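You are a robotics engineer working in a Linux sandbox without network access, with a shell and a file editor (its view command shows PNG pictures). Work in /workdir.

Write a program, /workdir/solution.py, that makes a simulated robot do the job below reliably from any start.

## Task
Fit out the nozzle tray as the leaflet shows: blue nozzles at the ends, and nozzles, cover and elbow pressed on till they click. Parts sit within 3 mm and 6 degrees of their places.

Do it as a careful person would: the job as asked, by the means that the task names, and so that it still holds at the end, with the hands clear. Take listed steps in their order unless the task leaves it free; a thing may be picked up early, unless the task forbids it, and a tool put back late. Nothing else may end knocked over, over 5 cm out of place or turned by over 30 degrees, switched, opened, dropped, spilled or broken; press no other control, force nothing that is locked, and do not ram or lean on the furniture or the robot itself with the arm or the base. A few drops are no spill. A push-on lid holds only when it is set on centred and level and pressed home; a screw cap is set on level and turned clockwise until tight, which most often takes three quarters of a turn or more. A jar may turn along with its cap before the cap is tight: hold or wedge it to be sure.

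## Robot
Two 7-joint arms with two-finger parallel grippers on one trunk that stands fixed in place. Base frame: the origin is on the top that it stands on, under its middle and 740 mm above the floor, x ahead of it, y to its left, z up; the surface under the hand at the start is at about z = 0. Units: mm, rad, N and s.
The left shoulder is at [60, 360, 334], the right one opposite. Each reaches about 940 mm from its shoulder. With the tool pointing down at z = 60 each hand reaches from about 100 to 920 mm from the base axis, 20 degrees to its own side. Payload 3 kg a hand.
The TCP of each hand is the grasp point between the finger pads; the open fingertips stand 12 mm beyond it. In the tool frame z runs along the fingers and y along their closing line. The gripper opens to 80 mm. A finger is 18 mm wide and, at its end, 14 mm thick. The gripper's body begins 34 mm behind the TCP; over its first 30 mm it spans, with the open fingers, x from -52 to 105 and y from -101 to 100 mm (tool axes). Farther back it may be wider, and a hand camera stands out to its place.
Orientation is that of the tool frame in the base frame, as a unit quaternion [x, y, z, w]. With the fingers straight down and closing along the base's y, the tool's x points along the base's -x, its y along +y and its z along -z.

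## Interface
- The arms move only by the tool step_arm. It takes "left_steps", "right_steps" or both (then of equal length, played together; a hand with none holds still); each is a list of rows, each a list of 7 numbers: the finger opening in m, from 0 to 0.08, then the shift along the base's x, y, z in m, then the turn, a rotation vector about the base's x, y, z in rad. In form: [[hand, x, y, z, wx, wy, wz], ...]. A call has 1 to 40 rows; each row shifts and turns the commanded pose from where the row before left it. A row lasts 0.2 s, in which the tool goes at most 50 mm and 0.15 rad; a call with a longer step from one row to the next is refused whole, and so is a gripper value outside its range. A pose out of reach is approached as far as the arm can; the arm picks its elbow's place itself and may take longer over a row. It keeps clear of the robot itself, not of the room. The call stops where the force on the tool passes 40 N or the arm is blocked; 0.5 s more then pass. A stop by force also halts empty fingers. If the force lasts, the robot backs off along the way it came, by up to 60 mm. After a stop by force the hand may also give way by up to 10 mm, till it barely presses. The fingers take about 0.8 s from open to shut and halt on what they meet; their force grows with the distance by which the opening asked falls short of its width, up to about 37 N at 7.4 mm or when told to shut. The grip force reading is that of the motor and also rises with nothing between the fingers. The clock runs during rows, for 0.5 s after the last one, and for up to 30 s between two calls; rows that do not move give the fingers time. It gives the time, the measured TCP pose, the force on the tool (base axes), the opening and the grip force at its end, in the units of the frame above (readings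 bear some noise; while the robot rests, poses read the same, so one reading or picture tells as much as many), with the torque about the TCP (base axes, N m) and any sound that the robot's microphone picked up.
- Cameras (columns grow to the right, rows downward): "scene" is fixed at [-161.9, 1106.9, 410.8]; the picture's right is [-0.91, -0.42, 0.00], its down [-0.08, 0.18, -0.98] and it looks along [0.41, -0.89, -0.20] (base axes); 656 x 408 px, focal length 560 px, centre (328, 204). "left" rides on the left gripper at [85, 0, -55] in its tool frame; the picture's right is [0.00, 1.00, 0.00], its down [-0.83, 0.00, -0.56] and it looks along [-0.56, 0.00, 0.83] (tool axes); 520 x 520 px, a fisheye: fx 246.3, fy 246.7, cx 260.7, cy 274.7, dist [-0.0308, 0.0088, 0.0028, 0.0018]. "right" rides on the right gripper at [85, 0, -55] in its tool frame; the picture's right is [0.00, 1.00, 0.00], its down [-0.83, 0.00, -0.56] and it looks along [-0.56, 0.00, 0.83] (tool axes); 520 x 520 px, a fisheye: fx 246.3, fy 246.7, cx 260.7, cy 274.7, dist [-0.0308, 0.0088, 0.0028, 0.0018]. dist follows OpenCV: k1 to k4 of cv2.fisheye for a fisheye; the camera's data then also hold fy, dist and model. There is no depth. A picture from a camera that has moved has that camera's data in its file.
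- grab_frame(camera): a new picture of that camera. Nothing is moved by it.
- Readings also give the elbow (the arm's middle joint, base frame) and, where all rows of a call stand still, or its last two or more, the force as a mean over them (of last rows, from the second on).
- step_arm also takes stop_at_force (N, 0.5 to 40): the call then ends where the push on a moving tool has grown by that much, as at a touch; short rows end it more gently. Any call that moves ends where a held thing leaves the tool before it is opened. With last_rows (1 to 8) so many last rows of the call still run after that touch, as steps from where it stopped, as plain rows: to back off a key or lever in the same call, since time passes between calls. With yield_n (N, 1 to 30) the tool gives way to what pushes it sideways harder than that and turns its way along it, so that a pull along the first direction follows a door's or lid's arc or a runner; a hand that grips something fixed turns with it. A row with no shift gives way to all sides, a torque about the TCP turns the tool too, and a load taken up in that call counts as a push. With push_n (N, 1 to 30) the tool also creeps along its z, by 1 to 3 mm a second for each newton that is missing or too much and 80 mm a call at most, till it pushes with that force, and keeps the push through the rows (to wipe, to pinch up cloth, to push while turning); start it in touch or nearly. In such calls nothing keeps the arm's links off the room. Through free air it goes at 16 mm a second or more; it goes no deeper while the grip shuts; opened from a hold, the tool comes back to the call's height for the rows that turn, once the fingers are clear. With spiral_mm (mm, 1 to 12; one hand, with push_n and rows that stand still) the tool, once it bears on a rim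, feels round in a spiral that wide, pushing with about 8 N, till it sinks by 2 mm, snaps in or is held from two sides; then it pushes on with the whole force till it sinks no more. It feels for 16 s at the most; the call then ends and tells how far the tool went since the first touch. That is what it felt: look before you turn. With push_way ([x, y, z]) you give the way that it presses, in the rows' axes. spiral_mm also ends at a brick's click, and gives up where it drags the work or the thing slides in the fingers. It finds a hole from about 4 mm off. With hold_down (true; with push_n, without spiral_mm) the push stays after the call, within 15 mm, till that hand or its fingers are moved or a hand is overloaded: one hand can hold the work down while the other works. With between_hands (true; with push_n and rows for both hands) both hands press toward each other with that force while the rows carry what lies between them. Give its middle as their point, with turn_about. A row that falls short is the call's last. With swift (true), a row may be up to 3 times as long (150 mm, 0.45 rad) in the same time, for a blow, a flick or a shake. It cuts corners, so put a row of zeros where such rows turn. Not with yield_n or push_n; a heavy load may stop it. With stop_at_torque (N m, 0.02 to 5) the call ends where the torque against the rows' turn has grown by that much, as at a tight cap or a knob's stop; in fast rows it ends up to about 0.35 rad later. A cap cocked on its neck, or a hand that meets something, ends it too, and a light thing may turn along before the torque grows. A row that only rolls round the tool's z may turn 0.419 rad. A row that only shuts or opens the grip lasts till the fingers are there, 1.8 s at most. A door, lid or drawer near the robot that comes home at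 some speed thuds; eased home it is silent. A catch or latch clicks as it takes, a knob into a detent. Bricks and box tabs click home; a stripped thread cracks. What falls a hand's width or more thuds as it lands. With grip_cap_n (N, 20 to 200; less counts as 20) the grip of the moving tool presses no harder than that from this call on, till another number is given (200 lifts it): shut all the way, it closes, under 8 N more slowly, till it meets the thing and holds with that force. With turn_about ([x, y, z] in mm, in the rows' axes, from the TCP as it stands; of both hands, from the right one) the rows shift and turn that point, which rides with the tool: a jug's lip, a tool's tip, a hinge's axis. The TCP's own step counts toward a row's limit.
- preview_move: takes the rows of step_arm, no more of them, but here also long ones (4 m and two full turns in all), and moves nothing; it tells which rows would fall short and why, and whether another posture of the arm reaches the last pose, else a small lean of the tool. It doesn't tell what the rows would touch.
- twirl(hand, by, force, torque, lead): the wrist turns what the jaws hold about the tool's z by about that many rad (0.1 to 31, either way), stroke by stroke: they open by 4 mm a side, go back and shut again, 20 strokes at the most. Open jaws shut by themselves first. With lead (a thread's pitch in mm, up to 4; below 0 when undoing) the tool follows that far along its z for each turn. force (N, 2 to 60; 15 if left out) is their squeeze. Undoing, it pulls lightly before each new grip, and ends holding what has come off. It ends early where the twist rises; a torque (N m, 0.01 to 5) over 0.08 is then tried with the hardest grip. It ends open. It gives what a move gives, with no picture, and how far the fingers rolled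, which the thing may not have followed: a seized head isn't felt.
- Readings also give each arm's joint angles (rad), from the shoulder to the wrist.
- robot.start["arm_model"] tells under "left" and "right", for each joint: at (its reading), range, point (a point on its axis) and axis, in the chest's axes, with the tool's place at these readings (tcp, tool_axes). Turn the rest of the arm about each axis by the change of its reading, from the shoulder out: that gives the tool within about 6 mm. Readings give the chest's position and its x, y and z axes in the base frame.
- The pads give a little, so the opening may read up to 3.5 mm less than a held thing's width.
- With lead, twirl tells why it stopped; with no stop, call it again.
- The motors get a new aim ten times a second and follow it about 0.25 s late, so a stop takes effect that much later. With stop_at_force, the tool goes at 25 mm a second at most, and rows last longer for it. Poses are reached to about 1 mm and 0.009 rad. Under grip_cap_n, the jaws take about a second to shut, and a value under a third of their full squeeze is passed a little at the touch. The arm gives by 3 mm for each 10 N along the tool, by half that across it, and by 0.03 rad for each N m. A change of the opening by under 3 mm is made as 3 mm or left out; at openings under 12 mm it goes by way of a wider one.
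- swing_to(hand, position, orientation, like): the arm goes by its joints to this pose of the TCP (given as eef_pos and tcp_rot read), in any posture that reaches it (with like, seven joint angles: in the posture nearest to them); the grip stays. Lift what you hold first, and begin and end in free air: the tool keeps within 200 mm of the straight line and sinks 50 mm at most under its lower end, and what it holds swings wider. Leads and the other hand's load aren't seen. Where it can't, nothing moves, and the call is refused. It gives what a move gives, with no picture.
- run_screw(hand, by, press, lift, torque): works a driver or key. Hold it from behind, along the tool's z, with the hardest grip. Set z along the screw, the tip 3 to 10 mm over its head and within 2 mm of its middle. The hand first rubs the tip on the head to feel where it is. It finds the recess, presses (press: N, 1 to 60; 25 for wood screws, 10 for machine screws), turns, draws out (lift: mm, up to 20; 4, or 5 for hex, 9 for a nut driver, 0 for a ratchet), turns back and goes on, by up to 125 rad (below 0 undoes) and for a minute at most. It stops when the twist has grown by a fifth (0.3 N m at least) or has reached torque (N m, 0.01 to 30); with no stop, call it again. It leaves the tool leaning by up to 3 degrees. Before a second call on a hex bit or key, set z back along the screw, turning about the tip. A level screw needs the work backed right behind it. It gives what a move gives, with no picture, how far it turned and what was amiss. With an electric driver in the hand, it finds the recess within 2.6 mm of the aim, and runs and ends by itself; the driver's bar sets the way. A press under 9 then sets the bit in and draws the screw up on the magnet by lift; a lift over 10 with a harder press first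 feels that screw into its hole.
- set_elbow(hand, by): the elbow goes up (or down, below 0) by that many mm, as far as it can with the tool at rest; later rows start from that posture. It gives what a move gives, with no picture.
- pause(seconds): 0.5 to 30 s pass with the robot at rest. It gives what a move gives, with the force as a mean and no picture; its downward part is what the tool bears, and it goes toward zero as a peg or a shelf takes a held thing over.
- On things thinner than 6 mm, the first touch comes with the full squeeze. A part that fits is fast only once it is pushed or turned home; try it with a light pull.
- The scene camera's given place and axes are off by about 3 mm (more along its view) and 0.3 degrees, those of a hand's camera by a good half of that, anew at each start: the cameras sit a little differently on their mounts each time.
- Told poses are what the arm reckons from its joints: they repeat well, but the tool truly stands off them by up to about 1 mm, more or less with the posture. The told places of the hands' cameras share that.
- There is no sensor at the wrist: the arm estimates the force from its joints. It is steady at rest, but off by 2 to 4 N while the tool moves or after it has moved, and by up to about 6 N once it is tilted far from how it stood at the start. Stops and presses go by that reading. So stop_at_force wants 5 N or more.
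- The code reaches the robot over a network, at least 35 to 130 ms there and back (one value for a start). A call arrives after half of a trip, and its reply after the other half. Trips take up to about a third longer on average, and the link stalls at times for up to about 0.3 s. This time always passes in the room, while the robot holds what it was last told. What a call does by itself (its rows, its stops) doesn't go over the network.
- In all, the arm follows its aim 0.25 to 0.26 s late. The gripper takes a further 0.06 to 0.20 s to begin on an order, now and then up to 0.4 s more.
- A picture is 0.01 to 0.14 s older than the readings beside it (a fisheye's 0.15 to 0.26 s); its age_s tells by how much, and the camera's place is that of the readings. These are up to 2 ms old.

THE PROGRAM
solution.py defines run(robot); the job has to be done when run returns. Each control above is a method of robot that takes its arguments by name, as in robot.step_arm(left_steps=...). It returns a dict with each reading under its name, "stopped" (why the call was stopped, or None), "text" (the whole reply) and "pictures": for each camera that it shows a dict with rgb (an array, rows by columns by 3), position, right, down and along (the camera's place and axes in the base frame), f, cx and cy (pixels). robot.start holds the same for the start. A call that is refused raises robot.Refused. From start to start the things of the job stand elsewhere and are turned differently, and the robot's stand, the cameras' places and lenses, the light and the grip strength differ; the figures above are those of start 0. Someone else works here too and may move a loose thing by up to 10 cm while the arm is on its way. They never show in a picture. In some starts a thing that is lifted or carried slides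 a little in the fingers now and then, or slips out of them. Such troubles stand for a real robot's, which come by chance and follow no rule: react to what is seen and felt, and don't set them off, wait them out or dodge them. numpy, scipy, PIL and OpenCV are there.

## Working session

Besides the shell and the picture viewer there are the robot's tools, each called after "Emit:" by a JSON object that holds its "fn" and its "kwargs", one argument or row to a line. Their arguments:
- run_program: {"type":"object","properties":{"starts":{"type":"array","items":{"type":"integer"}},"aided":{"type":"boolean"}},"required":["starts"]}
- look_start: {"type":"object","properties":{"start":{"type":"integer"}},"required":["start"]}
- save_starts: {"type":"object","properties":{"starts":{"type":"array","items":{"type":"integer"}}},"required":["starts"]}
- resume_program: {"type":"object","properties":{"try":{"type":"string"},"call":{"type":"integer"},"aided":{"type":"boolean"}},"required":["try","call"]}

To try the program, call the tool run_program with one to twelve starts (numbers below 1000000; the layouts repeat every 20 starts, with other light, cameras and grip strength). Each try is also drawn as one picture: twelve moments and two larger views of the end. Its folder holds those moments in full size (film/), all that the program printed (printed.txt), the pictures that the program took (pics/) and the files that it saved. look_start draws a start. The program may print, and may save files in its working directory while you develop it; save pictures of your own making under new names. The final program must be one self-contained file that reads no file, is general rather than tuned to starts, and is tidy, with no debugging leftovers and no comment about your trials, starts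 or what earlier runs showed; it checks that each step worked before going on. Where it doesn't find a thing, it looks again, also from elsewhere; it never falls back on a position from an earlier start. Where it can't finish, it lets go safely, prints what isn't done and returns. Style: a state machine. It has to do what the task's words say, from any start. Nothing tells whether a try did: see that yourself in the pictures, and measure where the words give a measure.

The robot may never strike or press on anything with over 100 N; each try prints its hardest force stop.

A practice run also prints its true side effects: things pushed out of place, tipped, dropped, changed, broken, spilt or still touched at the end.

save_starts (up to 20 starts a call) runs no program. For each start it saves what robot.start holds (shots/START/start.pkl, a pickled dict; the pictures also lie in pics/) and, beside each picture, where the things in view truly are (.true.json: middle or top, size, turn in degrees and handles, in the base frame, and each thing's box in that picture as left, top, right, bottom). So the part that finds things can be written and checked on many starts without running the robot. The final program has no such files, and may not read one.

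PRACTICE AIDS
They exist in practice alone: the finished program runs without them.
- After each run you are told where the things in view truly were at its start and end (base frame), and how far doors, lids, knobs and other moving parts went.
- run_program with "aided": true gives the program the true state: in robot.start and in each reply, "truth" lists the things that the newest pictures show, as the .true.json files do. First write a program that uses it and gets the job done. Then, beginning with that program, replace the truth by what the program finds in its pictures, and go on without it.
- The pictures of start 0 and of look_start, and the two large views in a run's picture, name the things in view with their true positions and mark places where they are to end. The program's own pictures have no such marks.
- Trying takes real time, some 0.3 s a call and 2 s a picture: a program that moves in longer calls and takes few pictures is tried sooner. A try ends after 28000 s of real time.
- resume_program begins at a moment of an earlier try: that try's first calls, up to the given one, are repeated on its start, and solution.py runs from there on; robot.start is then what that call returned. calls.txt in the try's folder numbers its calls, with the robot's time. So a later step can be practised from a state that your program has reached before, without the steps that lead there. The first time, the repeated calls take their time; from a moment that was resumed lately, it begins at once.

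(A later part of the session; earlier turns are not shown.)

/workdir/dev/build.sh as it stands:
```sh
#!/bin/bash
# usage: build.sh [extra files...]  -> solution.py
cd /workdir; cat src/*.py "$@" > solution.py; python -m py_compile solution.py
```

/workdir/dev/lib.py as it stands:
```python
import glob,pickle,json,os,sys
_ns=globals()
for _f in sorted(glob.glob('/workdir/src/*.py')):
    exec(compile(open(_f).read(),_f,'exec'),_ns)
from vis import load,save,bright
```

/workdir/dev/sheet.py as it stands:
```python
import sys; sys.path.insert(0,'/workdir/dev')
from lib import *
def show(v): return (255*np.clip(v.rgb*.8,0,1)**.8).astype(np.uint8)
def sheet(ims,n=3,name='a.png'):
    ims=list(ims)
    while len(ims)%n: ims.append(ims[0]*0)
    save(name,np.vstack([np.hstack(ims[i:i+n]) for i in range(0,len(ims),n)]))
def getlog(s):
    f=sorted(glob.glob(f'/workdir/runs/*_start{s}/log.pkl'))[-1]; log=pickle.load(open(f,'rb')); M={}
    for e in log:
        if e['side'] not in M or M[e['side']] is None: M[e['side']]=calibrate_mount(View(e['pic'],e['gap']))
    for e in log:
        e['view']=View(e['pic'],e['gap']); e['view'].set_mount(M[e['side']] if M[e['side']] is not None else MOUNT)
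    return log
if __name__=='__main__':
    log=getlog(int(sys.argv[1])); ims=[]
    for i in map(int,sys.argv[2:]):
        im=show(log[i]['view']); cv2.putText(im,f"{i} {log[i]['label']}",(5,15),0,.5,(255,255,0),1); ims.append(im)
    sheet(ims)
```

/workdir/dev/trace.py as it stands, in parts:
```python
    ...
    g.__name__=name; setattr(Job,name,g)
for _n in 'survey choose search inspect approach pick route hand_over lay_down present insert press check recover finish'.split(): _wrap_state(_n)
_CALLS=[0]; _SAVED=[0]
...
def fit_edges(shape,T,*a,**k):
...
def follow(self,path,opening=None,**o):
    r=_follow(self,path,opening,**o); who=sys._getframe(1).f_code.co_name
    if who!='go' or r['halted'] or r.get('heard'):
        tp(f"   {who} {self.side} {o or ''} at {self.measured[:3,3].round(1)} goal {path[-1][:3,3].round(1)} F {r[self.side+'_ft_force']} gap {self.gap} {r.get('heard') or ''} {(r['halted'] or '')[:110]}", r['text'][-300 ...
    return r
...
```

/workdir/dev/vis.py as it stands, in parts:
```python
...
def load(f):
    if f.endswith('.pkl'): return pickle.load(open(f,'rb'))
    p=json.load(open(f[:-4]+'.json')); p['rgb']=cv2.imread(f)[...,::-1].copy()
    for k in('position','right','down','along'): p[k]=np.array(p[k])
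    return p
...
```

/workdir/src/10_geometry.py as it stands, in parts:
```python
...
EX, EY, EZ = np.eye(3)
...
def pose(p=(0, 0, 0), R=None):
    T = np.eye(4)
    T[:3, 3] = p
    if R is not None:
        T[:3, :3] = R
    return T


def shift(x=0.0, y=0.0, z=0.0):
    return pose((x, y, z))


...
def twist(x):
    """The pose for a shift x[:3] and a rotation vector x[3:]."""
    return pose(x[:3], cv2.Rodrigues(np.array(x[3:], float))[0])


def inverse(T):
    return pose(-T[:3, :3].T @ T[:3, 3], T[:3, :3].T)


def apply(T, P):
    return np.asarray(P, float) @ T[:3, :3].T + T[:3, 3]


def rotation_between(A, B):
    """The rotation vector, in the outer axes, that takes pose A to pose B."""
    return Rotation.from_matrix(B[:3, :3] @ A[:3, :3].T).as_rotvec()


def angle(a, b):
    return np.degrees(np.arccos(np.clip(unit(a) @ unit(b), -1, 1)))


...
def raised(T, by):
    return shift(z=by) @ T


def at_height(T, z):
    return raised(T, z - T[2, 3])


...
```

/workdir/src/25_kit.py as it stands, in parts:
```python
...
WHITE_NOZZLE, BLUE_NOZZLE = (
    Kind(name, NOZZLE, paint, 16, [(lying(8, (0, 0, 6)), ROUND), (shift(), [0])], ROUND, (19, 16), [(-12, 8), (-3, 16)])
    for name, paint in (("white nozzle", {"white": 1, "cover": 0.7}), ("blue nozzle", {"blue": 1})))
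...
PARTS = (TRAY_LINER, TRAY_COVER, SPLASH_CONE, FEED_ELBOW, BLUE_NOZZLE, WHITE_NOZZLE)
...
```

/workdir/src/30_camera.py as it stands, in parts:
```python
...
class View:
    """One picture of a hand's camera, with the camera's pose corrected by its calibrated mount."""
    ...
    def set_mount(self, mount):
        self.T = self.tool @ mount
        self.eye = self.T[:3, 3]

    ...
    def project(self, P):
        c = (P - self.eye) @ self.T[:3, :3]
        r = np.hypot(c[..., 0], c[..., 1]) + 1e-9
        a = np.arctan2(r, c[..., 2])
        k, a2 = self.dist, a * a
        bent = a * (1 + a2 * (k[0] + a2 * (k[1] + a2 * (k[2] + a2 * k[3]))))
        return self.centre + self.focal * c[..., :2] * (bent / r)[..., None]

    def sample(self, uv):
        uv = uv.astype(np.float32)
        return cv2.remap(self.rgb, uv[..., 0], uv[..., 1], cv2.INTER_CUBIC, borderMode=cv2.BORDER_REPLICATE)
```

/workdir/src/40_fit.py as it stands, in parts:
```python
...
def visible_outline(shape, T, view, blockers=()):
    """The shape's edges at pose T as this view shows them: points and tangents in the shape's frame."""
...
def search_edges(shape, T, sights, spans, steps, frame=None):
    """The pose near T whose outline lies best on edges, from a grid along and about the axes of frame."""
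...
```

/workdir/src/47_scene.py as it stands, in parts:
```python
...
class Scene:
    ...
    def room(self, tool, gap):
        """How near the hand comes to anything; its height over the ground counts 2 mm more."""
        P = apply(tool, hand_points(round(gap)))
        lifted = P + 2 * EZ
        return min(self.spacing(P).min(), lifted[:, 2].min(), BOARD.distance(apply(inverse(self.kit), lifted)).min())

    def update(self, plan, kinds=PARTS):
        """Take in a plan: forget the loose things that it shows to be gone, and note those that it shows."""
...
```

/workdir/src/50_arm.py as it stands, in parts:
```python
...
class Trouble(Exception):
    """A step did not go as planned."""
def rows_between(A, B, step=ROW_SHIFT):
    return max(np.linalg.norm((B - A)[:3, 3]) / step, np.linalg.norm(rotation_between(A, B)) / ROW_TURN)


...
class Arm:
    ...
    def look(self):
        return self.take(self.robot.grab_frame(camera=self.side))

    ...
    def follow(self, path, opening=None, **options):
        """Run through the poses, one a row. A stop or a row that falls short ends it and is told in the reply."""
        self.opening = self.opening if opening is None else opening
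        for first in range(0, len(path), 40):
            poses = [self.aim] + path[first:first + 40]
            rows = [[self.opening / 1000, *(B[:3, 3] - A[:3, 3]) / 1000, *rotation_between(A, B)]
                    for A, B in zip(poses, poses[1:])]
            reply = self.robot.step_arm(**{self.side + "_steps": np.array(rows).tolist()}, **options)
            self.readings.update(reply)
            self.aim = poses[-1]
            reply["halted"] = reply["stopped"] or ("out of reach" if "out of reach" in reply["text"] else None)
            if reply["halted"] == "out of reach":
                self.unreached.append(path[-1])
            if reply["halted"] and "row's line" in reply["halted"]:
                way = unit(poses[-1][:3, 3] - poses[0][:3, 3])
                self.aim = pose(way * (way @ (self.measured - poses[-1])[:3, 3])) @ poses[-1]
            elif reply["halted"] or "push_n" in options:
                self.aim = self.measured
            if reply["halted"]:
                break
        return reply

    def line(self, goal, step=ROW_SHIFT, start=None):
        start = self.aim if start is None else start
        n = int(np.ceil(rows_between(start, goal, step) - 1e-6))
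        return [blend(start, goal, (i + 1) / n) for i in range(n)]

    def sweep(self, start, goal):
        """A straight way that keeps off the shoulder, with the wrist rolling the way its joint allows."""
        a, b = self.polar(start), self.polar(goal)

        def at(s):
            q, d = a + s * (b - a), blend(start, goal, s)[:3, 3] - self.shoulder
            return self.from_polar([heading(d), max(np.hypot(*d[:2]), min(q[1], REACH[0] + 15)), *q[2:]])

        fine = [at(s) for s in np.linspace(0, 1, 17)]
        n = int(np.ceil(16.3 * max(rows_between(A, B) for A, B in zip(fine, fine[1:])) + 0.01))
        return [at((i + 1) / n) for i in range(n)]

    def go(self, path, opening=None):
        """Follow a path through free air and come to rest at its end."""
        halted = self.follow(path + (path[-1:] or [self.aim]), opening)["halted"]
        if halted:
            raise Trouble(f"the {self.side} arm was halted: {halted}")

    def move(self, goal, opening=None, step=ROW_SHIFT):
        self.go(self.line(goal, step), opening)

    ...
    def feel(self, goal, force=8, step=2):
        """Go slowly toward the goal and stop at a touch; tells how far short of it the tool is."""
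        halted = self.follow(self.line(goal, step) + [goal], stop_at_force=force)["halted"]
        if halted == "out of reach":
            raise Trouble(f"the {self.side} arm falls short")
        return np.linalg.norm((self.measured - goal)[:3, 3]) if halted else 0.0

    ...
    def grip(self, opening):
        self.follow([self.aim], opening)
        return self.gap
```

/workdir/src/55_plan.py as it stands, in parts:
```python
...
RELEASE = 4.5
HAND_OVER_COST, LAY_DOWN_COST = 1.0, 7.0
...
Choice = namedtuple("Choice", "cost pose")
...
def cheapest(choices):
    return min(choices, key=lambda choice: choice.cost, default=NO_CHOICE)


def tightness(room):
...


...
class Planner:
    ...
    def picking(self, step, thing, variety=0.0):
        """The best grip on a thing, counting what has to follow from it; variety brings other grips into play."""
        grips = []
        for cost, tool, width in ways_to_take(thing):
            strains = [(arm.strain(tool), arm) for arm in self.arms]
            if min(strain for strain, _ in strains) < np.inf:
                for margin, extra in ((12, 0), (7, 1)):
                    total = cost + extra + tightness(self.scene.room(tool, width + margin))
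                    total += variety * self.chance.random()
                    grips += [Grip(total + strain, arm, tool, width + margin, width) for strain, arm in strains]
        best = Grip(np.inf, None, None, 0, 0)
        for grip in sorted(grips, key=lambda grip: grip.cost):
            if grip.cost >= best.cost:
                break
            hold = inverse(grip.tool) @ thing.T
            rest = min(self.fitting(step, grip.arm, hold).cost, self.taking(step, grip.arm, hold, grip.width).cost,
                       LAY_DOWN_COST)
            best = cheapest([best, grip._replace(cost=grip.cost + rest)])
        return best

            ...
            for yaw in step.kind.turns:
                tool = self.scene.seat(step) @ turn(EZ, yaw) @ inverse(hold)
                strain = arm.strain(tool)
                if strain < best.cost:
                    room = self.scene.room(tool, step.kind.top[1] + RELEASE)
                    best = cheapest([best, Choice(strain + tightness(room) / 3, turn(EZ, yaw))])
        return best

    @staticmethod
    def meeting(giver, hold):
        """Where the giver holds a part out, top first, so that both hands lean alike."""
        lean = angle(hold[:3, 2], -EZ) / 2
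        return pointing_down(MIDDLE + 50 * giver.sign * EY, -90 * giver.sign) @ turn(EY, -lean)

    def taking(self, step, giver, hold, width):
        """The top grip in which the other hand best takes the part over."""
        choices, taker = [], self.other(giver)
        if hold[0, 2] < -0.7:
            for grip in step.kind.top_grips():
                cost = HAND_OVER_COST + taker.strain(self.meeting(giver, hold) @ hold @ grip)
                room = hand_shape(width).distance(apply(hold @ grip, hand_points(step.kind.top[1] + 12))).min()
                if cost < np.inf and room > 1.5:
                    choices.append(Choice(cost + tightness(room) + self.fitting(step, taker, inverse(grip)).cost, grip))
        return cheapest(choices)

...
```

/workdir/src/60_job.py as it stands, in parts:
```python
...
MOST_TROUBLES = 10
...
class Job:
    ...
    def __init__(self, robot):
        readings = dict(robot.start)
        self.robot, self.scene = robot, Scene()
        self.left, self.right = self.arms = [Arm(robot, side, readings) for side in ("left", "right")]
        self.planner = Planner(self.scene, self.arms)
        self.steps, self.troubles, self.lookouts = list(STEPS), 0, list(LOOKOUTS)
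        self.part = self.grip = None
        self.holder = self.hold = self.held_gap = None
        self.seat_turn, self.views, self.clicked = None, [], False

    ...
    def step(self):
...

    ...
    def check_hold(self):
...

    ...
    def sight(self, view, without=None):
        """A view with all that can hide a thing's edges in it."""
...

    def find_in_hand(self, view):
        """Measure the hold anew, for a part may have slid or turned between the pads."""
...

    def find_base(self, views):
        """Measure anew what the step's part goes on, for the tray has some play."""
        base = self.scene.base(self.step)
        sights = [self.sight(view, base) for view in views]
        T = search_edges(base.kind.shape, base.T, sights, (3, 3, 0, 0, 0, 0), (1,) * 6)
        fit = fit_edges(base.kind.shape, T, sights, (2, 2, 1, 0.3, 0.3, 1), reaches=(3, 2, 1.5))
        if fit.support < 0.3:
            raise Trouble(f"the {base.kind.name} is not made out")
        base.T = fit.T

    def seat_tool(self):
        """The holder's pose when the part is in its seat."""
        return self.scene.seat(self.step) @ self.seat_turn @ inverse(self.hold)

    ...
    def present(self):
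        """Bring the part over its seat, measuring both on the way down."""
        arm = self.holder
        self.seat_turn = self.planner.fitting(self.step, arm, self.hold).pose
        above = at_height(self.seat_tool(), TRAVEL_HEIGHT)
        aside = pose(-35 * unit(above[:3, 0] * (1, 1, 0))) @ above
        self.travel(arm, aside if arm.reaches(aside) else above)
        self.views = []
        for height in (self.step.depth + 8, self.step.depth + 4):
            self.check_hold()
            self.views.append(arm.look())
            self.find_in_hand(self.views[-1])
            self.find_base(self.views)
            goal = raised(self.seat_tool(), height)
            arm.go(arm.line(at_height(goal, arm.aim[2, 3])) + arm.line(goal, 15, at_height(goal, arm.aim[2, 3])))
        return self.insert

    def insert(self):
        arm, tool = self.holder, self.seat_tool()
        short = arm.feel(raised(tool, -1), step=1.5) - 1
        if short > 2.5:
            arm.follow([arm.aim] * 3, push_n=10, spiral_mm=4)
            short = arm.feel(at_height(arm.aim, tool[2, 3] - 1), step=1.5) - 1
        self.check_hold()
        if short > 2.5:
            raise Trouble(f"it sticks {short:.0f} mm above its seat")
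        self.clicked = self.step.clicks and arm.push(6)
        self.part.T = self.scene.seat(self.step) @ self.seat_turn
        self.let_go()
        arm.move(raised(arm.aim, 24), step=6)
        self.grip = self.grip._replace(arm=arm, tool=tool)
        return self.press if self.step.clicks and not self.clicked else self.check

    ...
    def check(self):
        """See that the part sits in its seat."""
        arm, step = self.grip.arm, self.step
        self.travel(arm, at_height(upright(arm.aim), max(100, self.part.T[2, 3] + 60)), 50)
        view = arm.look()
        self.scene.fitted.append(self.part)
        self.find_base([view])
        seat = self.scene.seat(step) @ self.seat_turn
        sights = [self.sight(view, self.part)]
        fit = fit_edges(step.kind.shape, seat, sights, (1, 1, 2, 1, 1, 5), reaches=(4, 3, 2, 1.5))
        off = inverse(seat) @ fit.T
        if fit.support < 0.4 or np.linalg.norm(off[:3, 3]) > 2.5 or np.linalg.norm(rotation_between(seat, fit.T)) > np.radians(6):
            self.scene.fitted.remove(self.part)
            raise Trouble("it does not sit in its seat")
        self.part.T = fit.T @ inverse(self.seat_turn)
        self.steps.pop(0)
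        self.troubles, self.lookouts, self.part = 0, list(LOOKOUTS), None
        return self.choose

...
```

View /workdir/v/a.png

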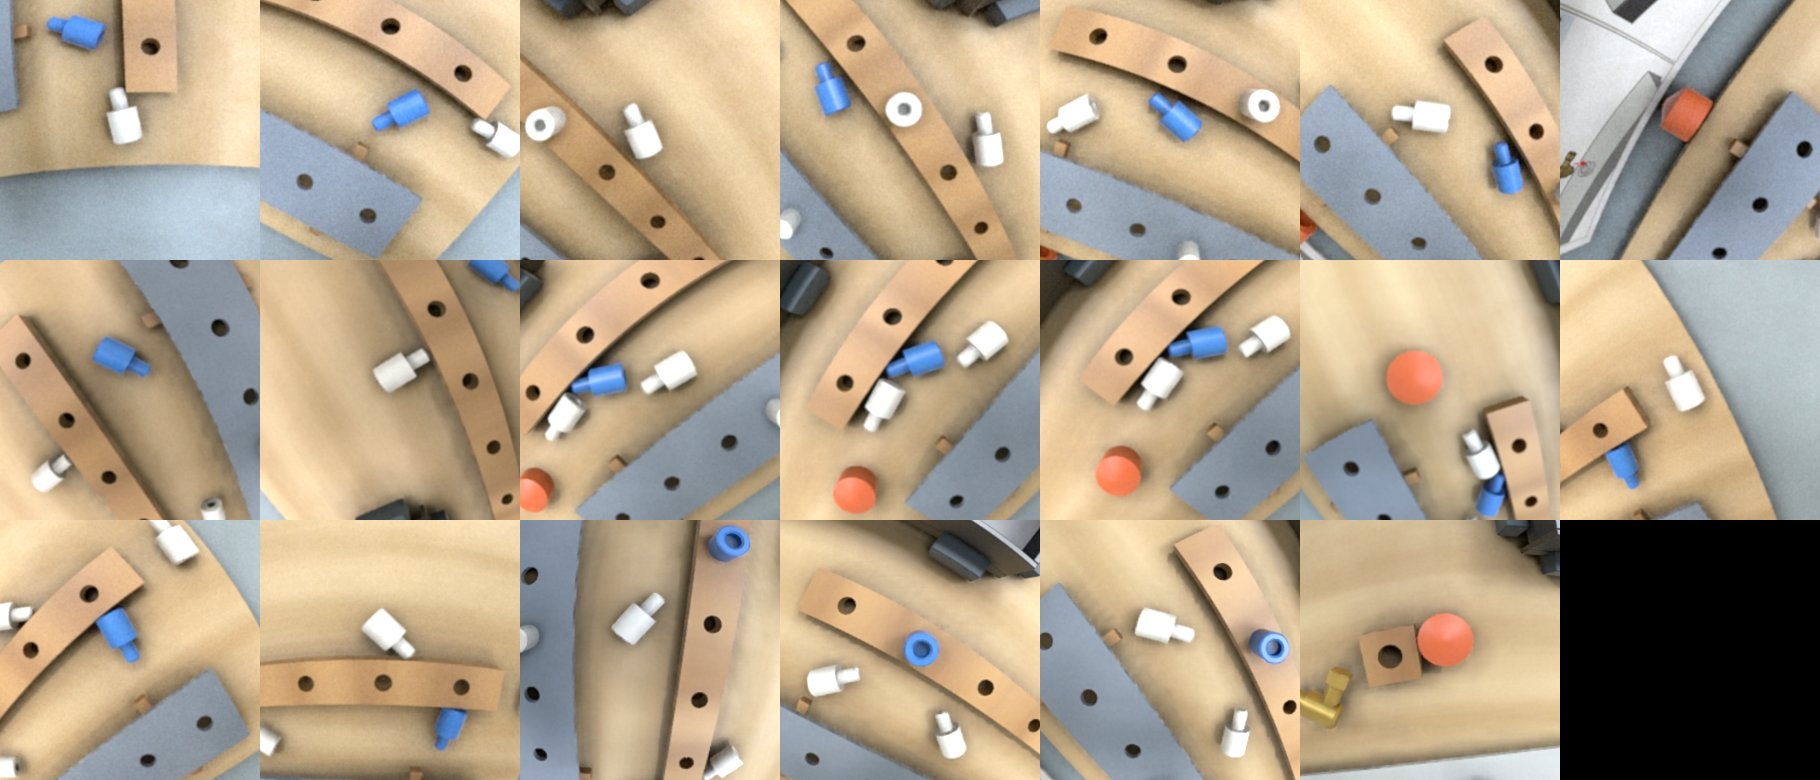

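```bash
cd /workdir; python - <<'E'
s=open('src/25_kit.py').read()
s=s.replace("ROUND, (19, 16),","ROUND, (20, 16),")
open('src/25_kit.py','w').write(s)
s=open('src/55_plan.py').read()
a=s.index("            rest = min(self.fitting"); b=s.index("    @staticmethod")
s=s[:a]+'''            rest = min(cheapest(self.seatings(step, grip.arm, hold)).cost,
                       self.taking(step, grip.arm, hold, grip.width).cost, LAY_DOWN_COST)
            best = cheapest([best, grip._replace(cost=grip.cost + rest)])
        return best

    def seatings(self, step, arm, hold):
        """The turns about the seat's axis in which this arm can reach to fit the part."""
        if angle(hold[:3, 2], -EZ) < 28:
            for turned in (turn(EZ, yaw) for yaw in step.kind.turns):
                strain = arm.strain(self.scene.seat(step) @ turned @ inverse(hold))
                if strain < np.inf:
                    yield Choice(strain, turned)

    def fitting(self, step, arm, hold):
        """Of those turns, the one that leaves the fingers most room to open."""
        seat, gap = self.scene.seat(step), step.kind.top[1] + RELEASE
        return cheapest(Choice(strain + tightness(self.scene.room(seat @ turned @ inverse(hold), gap)) / 3, turned)
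                        for strain, turned in self.seatings(step, arm, hold))

'''+s[b:]
s=s.replace("choices.append(Choice(cost + tightness(room) + self.fitting(step, taker, inverse(grip)).cost, grip))","""cost += tightness(room) + cheapest(self.seatings(step, taker, inverse(grip))).cost
                    choices.append(Choice(cost, grip))""")
open('src/55_plan.py','w').write(s)
E
dev/build.sh dev/trace.py
```

```text
(no output)
```

Emit:
{"fn": "run_program", "kwargs": {
  "starts": [23],
  "aided": true
}}

```text
start 23: the program ran to its end; ended at 121 s after 62 calls; force stops 0; side effects: wt tray tipped; wt liner is still touched; picture: runs/015_start23/film.png
truly, at the start (base frame, mm): tray liner middle [440.0, 80.0, 30.0], turned -90.0 degrees; splash cone middle [330.0, -259.0, 23.0], turned -105.0 degrees; white drip nozzle middle [367.0, 232.0, 20.0], turned -21.0 degrees; white drip nozzle middle [340.0, 112.0, 28.0], turned -90.0 degrees; blue drip nozzle middle [340.0, 156.0, 28.0], turned -90.0 degrees; white drip nozzle middle [367.0, 69.0, 20.0], turned 160.0 degrees; white drip nozzle middle [340.0, -20.0, 28.0], turned -90.0 degrees; blue drip nozzle middle [340.0, 24.0, 28.0], turned -90.0 degrees; tray cover middle [468.0, -248.0, 25.0], turned -87.0 degrees; feed elbow middle [390.0, -420.0, 20.0], turned -85.0 degrees; tray leaflet middle [623.0, -105.0, 133.0], turned -89.0 degrees; tray kit board middle [335.0, -110.0, 16.0], turned -90.0 degrees
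truly, at the end (base frame, mm): tray liner middle [269.0, -144.0, 114.0], turned -156.0 degrees; splash cone middle [330.0, -259.0, 23.0], turned -105.0 degrees; tray cover middle [468.0, -248.0, 25.0], turned -87.0 degrees; feed elbow middle [390.0, -420.0, 20.0], turned -85.0 degrees; nozzle tray middle [271.0, -153.0, 104.0], turned 24.0 degrees; tray kit board middle [335.0, -110.0, 16.0], turned -90.0 degrees; tray leaflet middle [623.0, -105.0, 133.0], turned -89.0 degrees
liner: it sticks 8 mm above its seat
liner: the tray is not made out
liner: the tray is not made out
liner: the tray is not made out
liner: the tray is not made out
liner: it sticks 19 mm above its seat
liner: the tray is not made out
liner: it is not made out in the hand
liner: the tray is not made out
liner: the tray is not made out
liner: row 10 steps farther than a row can; nothing moved
Not done: liner, white nozzle, white nozzle, white nozzle, white nozzle, blue nozzle, blue nozzle, cone, cover, elbow
```

```bash
cd /workdir; head -60 runs/015_start23/trace.txt | cut -c1-330
```

```text
   view 0 left __init__ tool [586.9 342.1 277.8] aimerr 
   view 1 right __init__ tool [ 606.8 -184.7  313. ] aimerr 
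== survey [liner] t=0.0 call=0
   view 2 right survey tool [ 389.9 -190.6  230.1] aimerr [-0.1 -0.6  0.1]
   view 3 right survey tool [ 389.9 -420.4  230.5] aimerr [-0.1 -0.4  0.5]
   view 4 left survey tool [389.9  40.3 230.9] aimerr [-0.1  0.3  0.9]
   view 5 left survey tool [390.3 270.3 230. ] aimerr [0.3 0.3 0. ]
   fit find_kit None sup 0.53 at [ 250.2 -110.9    0. ] d [-0.9  0.   0. ]
== choose [liner] t=15.5 call=10
   part [440.6  78.9  20.7] up=True sc=0.89 grip left cost 0.4 w13.6 o25.6 at [440.6  78.9  38.2] yaw -0 lean 0 room 4.0 cpu 0.1
== inspect [liner] t=15.5 call=10
   view 6 left inspect tool [500.4  78.9 105. ] aimerr [-0.2  0.2 -0. ]
   part [441.   79.8  22.3] up=True sc=0.94 grip left cost 0.4 w13.6 o25.6 at [441.   79.8  39.8] yaw -0 lean 0 room 4.0 cpu 1.1
== approach [liner] t=33.7 call=12
   view 7 left approach tool [441.3  80.2  82.5] aimerr [0.3 0.4 0.7]
   fit approach liner sup 0.94 at [440.8  79.4  23.6] d [ 0.8 -0.4 -0.2] ERR [ 0.8 -0.6 -0.4] tilt 0.1/0 yaw 90.0/-90.0
== pick [liner] t=36.6 call=14
   feel left {'stop_at_force': 8} at [441.   79.3  40.2] goal [440.9  79.4  39.6] F [1.6, -2.3, 0.7] gap 26.0   
   grip left  at [441.   79.4  40.3] goal [440.9  79.4  39.6] F [1.6, -2.0, 1.0] gap 12.7   
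== route [liner] t=43.6 call=18
== present [liner] t=43.6 call=18
   view 8 left present tool [ 215.7 -110.1  122.7] aimerr [0.8 0.8 0.7]
   fit find_in_hand liner sup 0.80 at [ 216.1 -110.3  105.9] d [ 0.1 -0.  -0.1] ERR [ 1.1 -0.2 -0.1] tilt 0.5/0 yaw -89.6/90.0
   hold [ 0.4  0.  16.8] change [0.1 0.  0.1] [-0.   0.1  0.1]
   fit find_base nozzle tray sup 0.90 at [ 250.9 -111.1   -0.6] d [-0.3 -0.2 -0.6] ERR [ 0.7 -1.  -0.6] tilt 0.3/0 yaw -90.0/-90.0
   view 9 left present tool [ 251.7 -110.5   87.5] aimerr [1.4 0.5 1.2]
   fit find_in_hand liner sup 0.88 at [ 252.  -110.6   70.6] d [-0.   0.  -0.1] ERR [ 1.  -0.5 -0.4] tilt 0.5/0 yaw -89.7/90.0
   hold [ 0.3 -0.  16.9] change [-0. -0.  0.] [ 0. -0.  0.]
   fit find_base nozzle tray sup 0.85 at [ 250.9 -111.1   -0.7] d [-0.   0.  -0.1] ERR [ 0.7 -1.  -0.7] tilt 0.3/0 yaw -90.0/-90.0
== insert [liner] t=53.7 call=23
   feel left {'stop_at_force': 8} at [ 250.8 -110.5   63.9] goal [ 250.3 -111.    49.2] F [-0.1, -0.4, 1.8] gap 12.7  stopped in row 16 (left hand): the force on the tool changed by as much as was asked; the commanded pose now l 
   insert left {'push_n': 10, 'spiral_mm': 4} at [ 247.4 -109.1   58.4] goal [ 250.3 -111.    63.9] F [0.0, -0.7, 0.1] gap 12.8  stopped in row 3 (left hand): it sank and bears again, or is held from two sides; the commanded pose is now th [2.443, -4.712]
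the left tool went since the first touch: [-3.2, 1.6, -5.3]
chest position: [-0.0, -0.1, 334.0]
chest axes: [[1.0, 0.0, 0.0], [0.0, 1.0, 0.0], [0.0, 0.0, 1.0]]
stopped in row 3 (left hand): it sank and bears again, or is held from two sides; the commanded pose is now the measured one
   feel left {'stop_at_force': 8} at [ 247.5 -109.5   57.9] goal [ 247.4 -109.1   49.2] F [0.6, -0.8, 0.8] gap 12.8  stopped in row 4 (left hand): the force on the tool changed by as much as was asked; the commanded pose now li 
   !! Trouble it sticks 8 mm above its seat
== recover [liner] t=65.8 call=26
== route [liner] t=67.2 call=27
== present [liner] t=67.2 call=27
   view 10 left present tool [ 215.4 -111.1  122. ] aimerr [ 0.1 -0.2  0. ]
   fit find_in_hand liner sup 0.38 at [ 218.9 -111.2  106.5] d [-0.5 -0.   0.2] ERR [ 1.7 -0.1  0.4] tilt 12.1/20 yaw -89.0/91.0
   hold [ 3.5  0.  15.5] change [ 3.2  0.  -1.4] [-0.3 12.1 -1.1]
   fit find_base nozzle tray sup 0.07 at [ 250.7 -108.8   -0.9] d [ 0.8  1.3 -0.1] ERR [ 33.5   2.2 -64.9] tilt 0.3/1 yaw -90.0/-89.0
   !! Trouble the tray is not made out
== recover [liner] t=68.4 call=29
== route [liner] t=70.3 call=30
== present [liner] t=70.3 call=30
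   view 11 left present tool [ 215.6 -110.   122.2] aimerr [0.2 0.3 0.2]
   fit find_in_hand liner sup 0.80 at [ 215.  -109.8  106.1] d [-0.1  0.2 -0.1] ERR [-0.9 -0.8 -0.9] tilt 8.7/8 yaw -89.3/90.0
   hold [ 2.8 -0.1 15.8] change [-0.7 -0.2  0.4] [ 0.   8.8 -0.6]
   fit find_base nozzle tray sup 0.13 at [ 254.8 -111.2   -2.3] d [ 1.  -0.1 -1.6] ERR [ 41.6  -1.1 -66.3] tilt 0.4/12 yaw -90.0/-90.0
   !! Trouble the tray is not made out
== recover [liner] t=71.5 call=32
== route [liner] t=73.4 call=33
== present [liner] t=73.4 call=33
   view 12 left present tool [ 218.5 -110.3  122.2] aimerr [-0.2 -0.2  0.2]
   fit find_in_hand liner sup 0.83 at [ 215.7 -110.   106.5] d [ 0.2  0.  -0. ] ERR [-0.3 -0.  -0.5] tilt 0.2/1 yaw -89.9/90.0
   hold [ 3.  -0.2 15.7] change [ 0.2 -0.  -0.1] [ 0.  -0.1  0.1]
```

```bash
cd /workdir; sed -n 20,28p runs/015_start23/calls.txt | cut -c1-200; cat > solution.py <<'E'
import numpy as np
def run(robot):
    r=robot.start; print(r['left_eef_pos'],r['left_ft_force'],r['left_finger_gap'])
    for i in range(11):
        r=robot.step_arm(left_steps=[[0,0,0,-.0015,0,0,0]]*2)
        print(r['left_eef_pos'],r['left_ft_force'],r['left_ft_torque'],r['stopped'])
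        if r['left_ft_force'][2]>15: break
E
```

```text
20 50.0 s grab_frame
21 51.9 s step_arm
22 52.0 s grab_frame
23 53.7 s step_arm
24 57.5 s step_arm
25 64.3 s step_arm
26 65.8 s step_arm
27 67.2 s step_arm
28 68.4 s step_arm
```

Emit:
{"fn": "resume_program", "kwargs": {
  "try": "015_start23",
  "call": 23
}}

```text
start 23: the program ran to its end; ended at 63 s after 9 calls; force stops 0; side effects: wt liner is still touched; picture: runs/016_start23/film.png
truly, at the start (base frame, mm): tray liner middle [440.0, 80.0, 30.0], turned -90.0 degrees; splash cone middle [330.0, -259.0, 23.0], turned -105.0 degrees; white drip nozzle middle [367.0, 232.0, 20.0], turned -21.0 degrees; white drip nozzle middle [340.0, 112.0, 28.0], turned -90.0 degrees; blue drip nozzle middle [340.0, 156.0, 28.0], turned -90.0 degrees; white drip nozzle middle [367.0, 69.0, 20.0], turned 160.0 degrees; white drip nozzle middle [340.0, -20.0, 28.0], turned -90.0 degrees; blue drip nozzle middle [340.0, 24.0, 28.0], turned -90.0 degrees; tray cover middle [468.0, -248.0, 25.0], turned -87.0 degrees; feed elbow middle [390.0, -420.0, 20.0], turned -85.0 degrees; tray leaflet middle [623.0, -105.0, 133.0], turned -89.0 degrees; tray kit board middle [335.0, -110.0, 16.0], turned -90.0 degrees
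truly, at the end (base frame, mm): tray liner middle [252.0, -111.0, 53.0], turned 90.0 degrees; splash cone middle [330.0, -259.0, 23.0], turned -105.0 degrees; white drip nozzle middle [367.0, 232.0, 20.0], turned -21.0 degrees; white drip nozzle middle [340.0, 112.0, 28.0], turned -90.0 degrees; blue drip nozzle middle [340.0, 156.0, 28.0], turned -90.0 degrees; white drip nozzle middle [367.0, 69.0, 20.0], turned 160.0 degrees; white drip nozzle middle [340.0, -20.0, 28.0], turned -90.0 degrees; blue drip nozzle middle [340.0, 24.0, 28.0], turned -90.0 degrees; tray cover middle [468.0, -248.0, 25.0], turned -87.0 degrees; feed elbow middle [390.0, -420.0, 20.0], turned -85.0 degrees; nozzle tray middle [251.0, -110.0, 35.0], turned -90.0 degrees; tray kit board middle [335.0, -110.0, 16.0], turned -90.0 degrees; tray leaflet middle [623.0, -105.0, 133.0], turned -89.0 degrees
[250.5, -109.7, 83.2] [1.4, -1.1, -0.9] 12.7
[250.4, -109.7, 80.2] [1.5, 0.0, 0.1] [0.06, 0.24, 0.07] None
[250.6, -110.0, 78.3] [1.5, -0.3, 2.7] [0.07, 0.21, 0.06] None
[250.4, -110.0, 75.5] [0.2, -0.8, 3.7] [0.19, 0.16, 0.03] None
[249.3, -109.9, 72.2] [0.7, 0.0, 3.9] [0.22, 0.2, 0.06] None
[249.0, -109.9, 69.5] [1.3, 0.2, 3.9] [0.14, 0.25, 0.02] None
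[249.4, -110.0, 66.5] [0.6, 0.4, 3.4] [0.18, 0.24, 0.06] None
[249.8, -110.1, 64.2] [-0.7, 0.3, 4.2] [0.23, 0.27, 0.06] None
[249.5, -110.3, 63.9] [-1.3, 0.7, 11.2] [0.29, 0.36, 0.04] None
[249.4, -111.0, 62.5] [-1.8, 0.0, 15.2] [0.36, 0.38, 0.07] None
```

```bash
cd /workdir/dev; cat > views.py <<'E'
from sheet import *
def getviews(run):
    f=open(glob.glob(f'/workdir/runs/{run}*/views.pkl')[-1],'rb'); L=[]
    while True:
        try: e=pickle.load(f)
        except EOFError: return L
        L.append(e)
def mk(e):
    v=View(e['pic'],e['gap'])
    if e['mount'] is not None: v.set_mount(e['mount'])
    return v
def rect(v,T,w,h,s,gam=.5):
    a,b=np.meshgrid((np.arange(int(w*s))-w*s/2)/s,-(np.arange(int(h*s))-h*s/2)/s)
    P=apply(T,np.stack([a,b,0*a],-1)); return (255*np.clip(v.sample(v.project(P))*.8,0,1)**gam).astype(np.uint8)
KINDS={k.name:k for k in PARTS}
def overlay(e,v=None):
    v=v or mk(e); im=cv2.resize(show(v),None,fx=2,fy=2,interpolation=cv2.INTER_CUBIC)
    def dr(shape,T,c):
        P,_=visible_outline(shape,T,v)
        for u in v.project(apply(T,P)): cv2.circle(im,tuple(int(round(2*a+.5)) for a in u),0,c,-1)
    for n,T,_ in e['loose'] or []: dr(KINDS[n].shape,T,(0,255,0))
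    if e['hold'] is not None: dr(KINDS[e['part'][0]].shape,v.tool@e['hold'],(255,0,255))
    return im
if __name__=='__main__':
    L=getviews(sys.argv[1]); ims=[]
    for i in map(int,sys.argv[2:]):
        im=show(mk(L[i])); cv2.putText(im,f"{i} {L[i]['side']} {L[i]['label']}",(5,15),0,.5,(255,255,0),1); ims.append(im[:440])
    sheet(ims,min(3,len(ims)))
E
python - <<'E'
from views import *
L=getviews('015_start23'); K=L[8]['kit']
ims=[rect(mk(L[6]),shift(441,80,24)@turn(EZ,-90),330,80,4,.8),rect(mk(L[8]),K@shift(z=44),330,80,4,.4),rect(mk(L[4]),K@shift(z=44),330,80,4,.4)]
sheet(ims,1)
E
```

```text
(no output)
```

View /workdir/v/a.png

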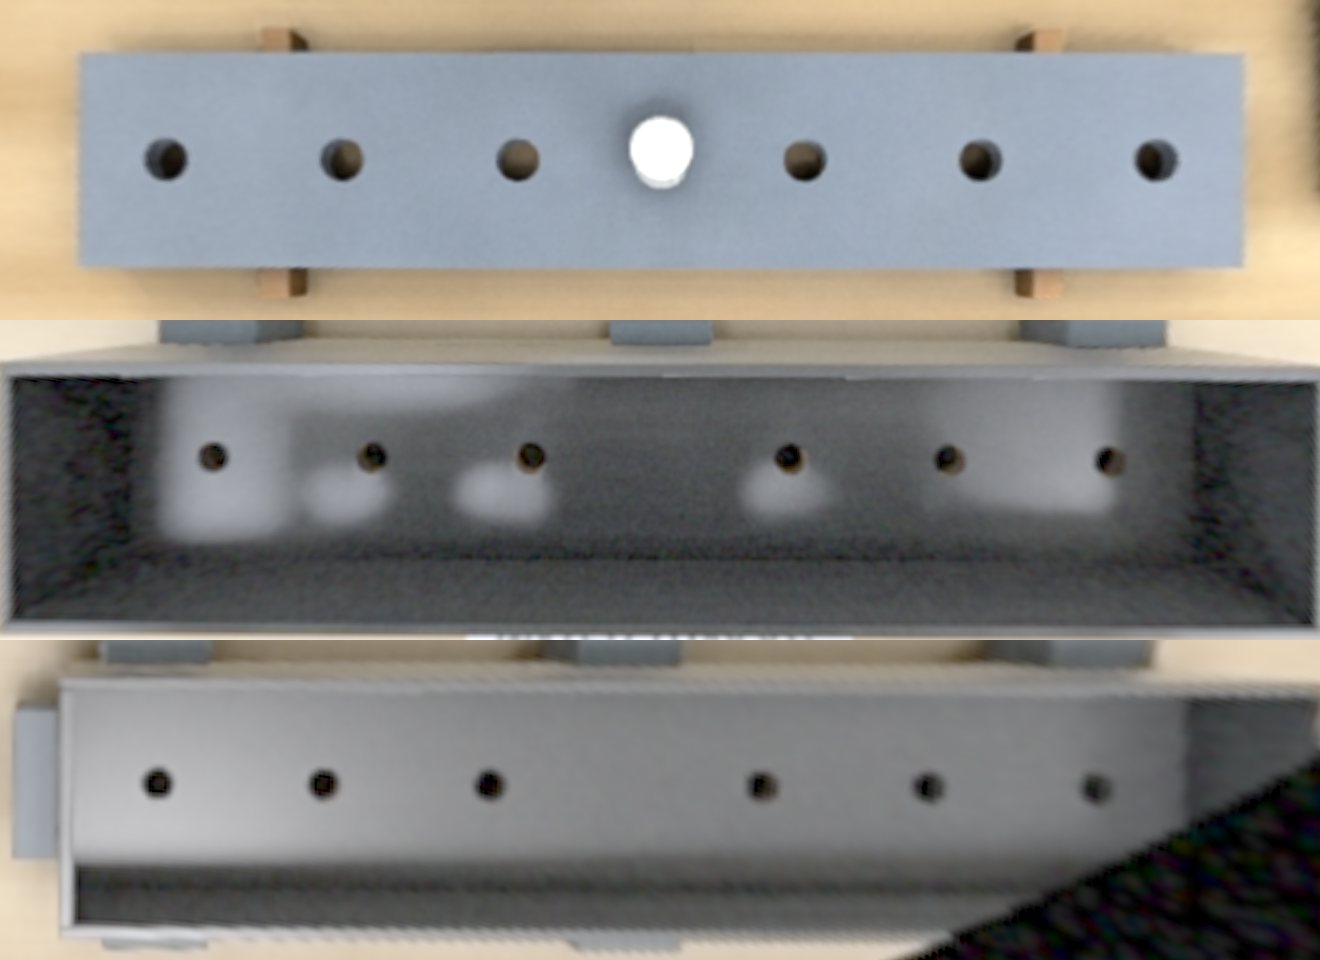

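```bash
cd /workdir; cat src/10_geometry.py > solution.py; cat >> solution.py <<'E'
def run(robot):
    np.set_printoptions(suppress=True,linewidth=200)
    rd=dict(robot.start); rng=np.random.default_rng(0)
    def meas(): return pose(rd['left_eef_pos'],Rotation.from_quat(rd['left_tcp_rot']).as_matrix())
    def step(d,n=1):
        rd.update(robot.step_arm(left_steps=[[0,*(d[:3]/1000/n),*(d[3:]/n)]]*n))
    def err(G):
        M=meas(); return np.r_[(G-M)[:3,3],rotation_between(M,G)]
    def fmt(e): return f"{e[:3].round(1)}{np.degrees(e[3:]).round(2)}"
    base=raised(meas(),20)
    for trial in range(8):
        G=base@twist(np.r_[rng.normal(0,1.5,2),0,0,0,rng.normal(0,.01)])
        step(err(raised(G,30)@shift(25*(-1)**trial,10)),2); step(err(raised(G,12)),2)
        gain=(1,.6)[trial//4]; out=[fmt(err(raised(G,12)))]
        for h in (10,8,6,4,2,0):
            e=err(raised(G,h+2))*gain; e[2]=-2; step(e); out.append(fmt(err(raised(G,h))))
        step(np.array([0,0,-8.,0,0,0]),5); out.append(fmt(err(raised(G,-8))))
        print(gain,'\n  '.join([' '.join(out[:4]),' '.join(out[4:])]))
E
```

```text
(no output)
```

Emit:
{"fn": "resume_program", "kwargs": {
  "try": "015_start23",
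  "call": 23
}}

```text
start 23: the program ran to its end; ended at 123 s after 72 calls; force stops 0; side effects: wt liner is still touched; picture: runs/017_start23/film.png
truly, at the start (base frame, mm): tray liner middle [440.0, 80.0, 30.0], turned -90.0 degrees; splash cone middle [330.0, -259.0, 23.0], turned -105.0 degrees; white drip nozzle middle [367.0, 232.0, 20.0], turned -21.0 degrees; white drip nozzle middle [340.0, 112.0, 28.0], turned -90.0 degrees; blue drip nozzle middle [340.0, 156.0, 28.0], turned -90.0 degrees; white drip nozzle middle [367.0, 69.0, 20.0], turned 160.0 degrees; white drip nozzle middle [340.0, -20.0, 28.0], turned -90.0 degrees; blue drip nozzle middle [340.0, 24.0, 28.0], turned -90.0 degrees; tray cover middle [468.0, -248.0, 25.0], turned -87.0 degrees; feed elbow middle [390.0, -420.0, 20.0], turned -85.0 degrees; tray leaflet middle [623.0, -105.0, 133.0], turned -89.0 degrees; tray kit board middle [335.0, -110.0, 16.0], turned -90.0 degrees
truly, at the end (base frame, mm): tray liner middle [253.0, -109.0, 84.0], turned 90.0 degrees; splash cone middle [330.0, -259.0, 23.0], turned -105.0 degrees; white drip nozzle middle [367.0, 232.0, 20.0], turned -21.0 degrees; white drip nozzle middle [340.0, 112.0, 28.0], turned -90.0 degrees; blue drip nozzle middle [340.0, 156.0, 28.0], turned -90.0 degrees; white drip nozzle middle [367.0, 69.0, 20.0], turned 160.0 degrees; white drip nozzle middle [340.0, -20.0, 28.0], turned -90.0 degrees; blue drip nozzle middle [340.0, 24.0, 28.0], turned -90.0 degrees; tray cover middle [468.0, -248.0, 25.0], turned -87.0 degrees; feed elbow middle [390.0, -420.0, 20.0], turned -85.0 degrees; nozzle tray middle [250.0, -110.0, 35.0], turned -90.0 degrees; tray kit board middle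 [335.0, -110.0, 16.0], turned -90.0 degrees; tray leaflet middle [623.0, -105.0, 133.0], turned -89.0 degrees
1 [-0.1  0.1 -0. ][ 0.11 -0.    0.21] [-0.   1.2  0.3][-0.34  0.11 -0.14] [-0.5 -0.7 -0.7][ 0.23 -0.12 -0.14] [1.  0.4 0.3][-0.34  0.12  0.32]
  [-0.6 -0.7 -0.6][ 0.11 -0.12 -0.14] [-0.6  0.5 -0. ][ 0.11 -0.12 -0.14] [ 0.6 -0.   0.5][ 0.11 -0.12 -0.14] [ 0.8 -0.1 -0.1][ 0.11 -0.12 -0.14]
1 [-0.2  0.7 -0.4][ 0.23 -0.11  0.14] [-0.3 -0.2  0.1][ 0.23 -0.    0.14] [-0.   0.1 -0. ][-0.34  0.11  0.14] [-0.1 -0.1 -0. ][ 0.12 -0.12 -0.44]
  [-0.1 -0.1 -0. ][ 0.11 -0.11  0.14] [-0.1  0.7 -0.1][-0.11  0.23  0.02] [ 0.4 -0.9 -0.2][-0.11  0.23  0.02] [ 0.7 -0.4 -0.4][-0.11  0.23  0.02]
1 [ 0.8 -1.   0.2][-0.12  0.34 -0.29] [-0.2  0.6  0.1][-0.12  0.34  0.17] [-0.3  0.3  0.5][ 0.12 -0.46  0.18] [-0.  -0.2  0.4][-0.12  0.23 -0.4 ]
  [ 0.3 -0.1  0.3][ 0.11 -0.11  0.17] [0.1 0.1 0.6][ 0.11 -0.11  0.06] [-0.2  0.1  0.3][ 0.11 -0.11  0.17] [-0.5  0.4  0.3][ 0.11 -0.11  0.17]
1 [-0.1  0.4 -0.3][0.11 0.   0.09] [-0.2 -0.4 -0.3][0.11 0.11 0.09] [0.3 0.5 0.1][0.11 0.   0.21] [-0.3 -0.1 -0.3][-0.34  0.23  0.09]
  [ 0.6 -0.5 -0. ][ 0.23 -0.   -0.37] [-0.7  0.4 -0.6][ 0.   -0.46  0.09] [ 0.3 -0.1 -0.4][-0.34  0.23  0.09] [ 0.4 -0.2 -0.3][-0.34  0.23  0.09]
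0.6 [ 0.1 -0.1  0.6][0.23 0.   0.26] [0.3 0.  0.4][-0.23  0.23  0.25] [ 0.1 -0.1  0.6][ 0.23  0.   -0.32] [-0.8  0.4  0.3][-0.11 -0.23  0.14]
  [ 0.1 -0.3  0.4][-0.11 -0.23  0.14] [ 0.2 -0.5  0.3][-0.    0.23  0.14] [-0.1  0.   0.4][-0.    0.34 -0.2 ] [ 0.2 -0.1 -0.1][-0.    0.23 -0.32]
0.6 [-0.5 -0.1 -0.3][ 0.11 -0.23  0.18] [-0.1 -0.2  0.1][ 0.11  0.23 -0.16] [-0.   0.3  0.1][ 0.11  0.11 -0.16] [-0.2 -0.1  0.3][ 0.11  0.11 -0.16]
  [-0.1  0.4 -0.3][-0.46 -0.11  0.3 ] [ 0.3 -0.4  0.3][-0.34 -0.11  0.18] [-0.1  0.   0.3][ 0.12 -0.23 -0.16] [-0.2  0.2  0.4][ 0.12 -0.23 -0.16]
0.6 [ 0.  -0.6  0. ][-0.12  0.46  0.07] [-0.7  0.1  0.1][-0.11  0.23 -0.16] [ 0.4 -0.3  0.4][ 0.   -0.23 -0.16] [-0.3  0.   0. ][ 0.11  0.   -0.16]
  [ 0.  -0.2  0.3][ 0.11 -0.11 -0.16] [-0.3 -0.4  0. ][ 0.11 -0.11 -0.16] [0.2 0.2 0.2][-0.46  0.12  0.53] [-0.4  0.3  0.3][-0.46  0.11  0.42]
0.6 [-0.3  0.2  0.3][0.23 0.11 0.26] [-0.2  0.4  0.3][ 0.11 -0.46 -0.2 ] [0.  0.4 0.4][-0.11  0.23 -0.09] [0.  0.2 0. ][-0.11  0.11 -0.09]
  [-0.1 -0.8  0.5][-0.11  0.11 -0.09] [0.1 0.1 0.4][-0.11  0.11 -0.09] [0.3 0.  0.7][ 0.34 -0.11  0.49] [0.4 0.  0.7][ 0.34 -0.11  0.37]
```

```bash
cd /workdir; python - <<'E'
s=open('src/60_job.py').read()
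a=s.index("    def find_base"); b=s.index("    def seat_tool")
s=s[:a]+'''    def find_base(self, view):
        """Measure anew what the step's part goes on, for the tray has some play."""
        base = self.scene.base(self.step)
        sights = [self.sight(view, base)]
        T = search_edges(base.kind.shape, base.T, sights, (3, 3, 0, 0, 0, 0), (1,) * 6)
        fit = fit_edges(base.kind.shape, T, sights, (2, 2, 0.7, 0.2, 0.2, 1), reaches=(3, 2, 1.5))
        if fit.support < 0.3:
            raise Trouble(f"the {base.kind.name} is not made out")
        base.T = fit.T

'''+s[b:]
s=s.replace("self.find_base([view])","self.find_base(view)")
s=s.replace("self.seat_turn, self.views, self.clicked = None, [], False","self.seat_turn, self.clicked = None, False")
a=s.index("        self.views = []\n"); b=s.index("        self.clicked = self.step.clicks and")
s=s[:a]+'''        for last in (False, True):
            self.check_hold()
            view = arm.look()
            self.find_in_hand(view)
            self.find_base(view)
            if not last:
                goal = raised(self.seat_tool(), self.step.depth + 8)
                level = at_height(goal, arm.aim[2, 3])
                arm.go(arm.line(level) + arm.line(goal, 10, level))
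        return self.slip_in if self.part.kind.plate else self.insert

    def slip_in(self):
        """Dip one corner of a plate into the tray, slide it up to the walls, and lower the rest after it."""
        arm, corner = self.holder, np.array([146, 27, self.part.kind.points[:, 2].min()])
        path, start = [], arm.aim
        for aside, sunk, tilt in ((-2.5, -4, 1), (-2.5, 4.5, 1), (1.6, 4.5, 1), (1.6, 4.5, 0), (0, 4.5, 0)):
            tilted = pose(corner) @ turn(EX, -8 * tilt) @ turn(EY, 1.5 * tilt) @ pose(-corner)
            goal = self.seat_tool() @ self.hold @ shift(aside, aside, self.step.depth - sunk) @ tilted @ inverse(self.hold)
            path += arm.line(goal, 1.5, start) + [goal]
            start = goal
        arm.go(path)
        return self.insert

    def insert(self):
        arm, tool = self.holder, self.seat_tool()
        if not self.part.kind.plate:
            arm.move(raised(tool, self.step.depth + 4))
        short = arm.feel(raised(tool, -1), step=1.5) - 1
        if short > 2.5 and not self.part.kind.plate:
            arm.follow([arm.aim] * 3, push_n=10, spiral_mm=4)
            short = arm.feel(at_height(arm.aim, tool[2, 3] - 1), step=1.5) - 1
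        self.check_hold()
        if short > 2.5:
            raise Trouble(f"it sticks {short:.0f} mm above its seat")
'''+s[b:]
open('src/60_job.py','w').write(s)
s=open('src/50_arm.py').read()
s=s.replace("""        fine = [at(s) for s in np.linspace(0, 1, 17)]
        n = int(np.ceil(16.3 * max(rows_between(A, B) for A, B in zip(fine, fine[1:])) + 0.01))
        return [at((i + 1) / n) for i in range(n)]
""","""        n = 1
        while True:
            path = [at(s) for s in np.linspace(0, 1, n + 1)]
            longest = max(rows_between(A, B) for A, B in zip(path, path[1:]))
            if longest <= 1:
                return path[1:]
            n = int(n * longest) + 1
""")
s=s.replace("""            poses = [self.aim] + path[first:first + 40]
""","""            poses = [self.aim] + path[first:first + 40]
""")
open('src/50_arm.py','w').write(s)
s=open('dev/trace.py').read()
s=s.replace("present insert","present slip_in insert").replace("r['text'][-300:] if 'spiral_mm' in o else ''","[l for l in r['text'].splitlines() if 'first touch' in l] if 'spiral_mm' in o else ''").replace("(r['halted'] or '')[:110]","(r['halted'] or '').split('hand): ')[-1][:50]")
s=s.replace("def run(robot):\n","def run(robot):\n    global MOST_TROUBLES; MOST_TROUBLES=3\n")
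open('dev/trace.py','w').write(s)
E
dev/build.sh dev/trace.py; grep -n -B3 -A3 "steps farther" runs/015_start23/trace.txt | cut -c1-200 | head -20
```

```text
124-   !! Trouble the tray is not made out
125-== finish [liner] t=118.3 call=61
126-== lay_down [liner] t=118.3 call=61
127:   !! Refused row 10 steps farther than a row can; nothing moved
128:   !! Refused row 10 steps farther than a row can; nothing moved
```

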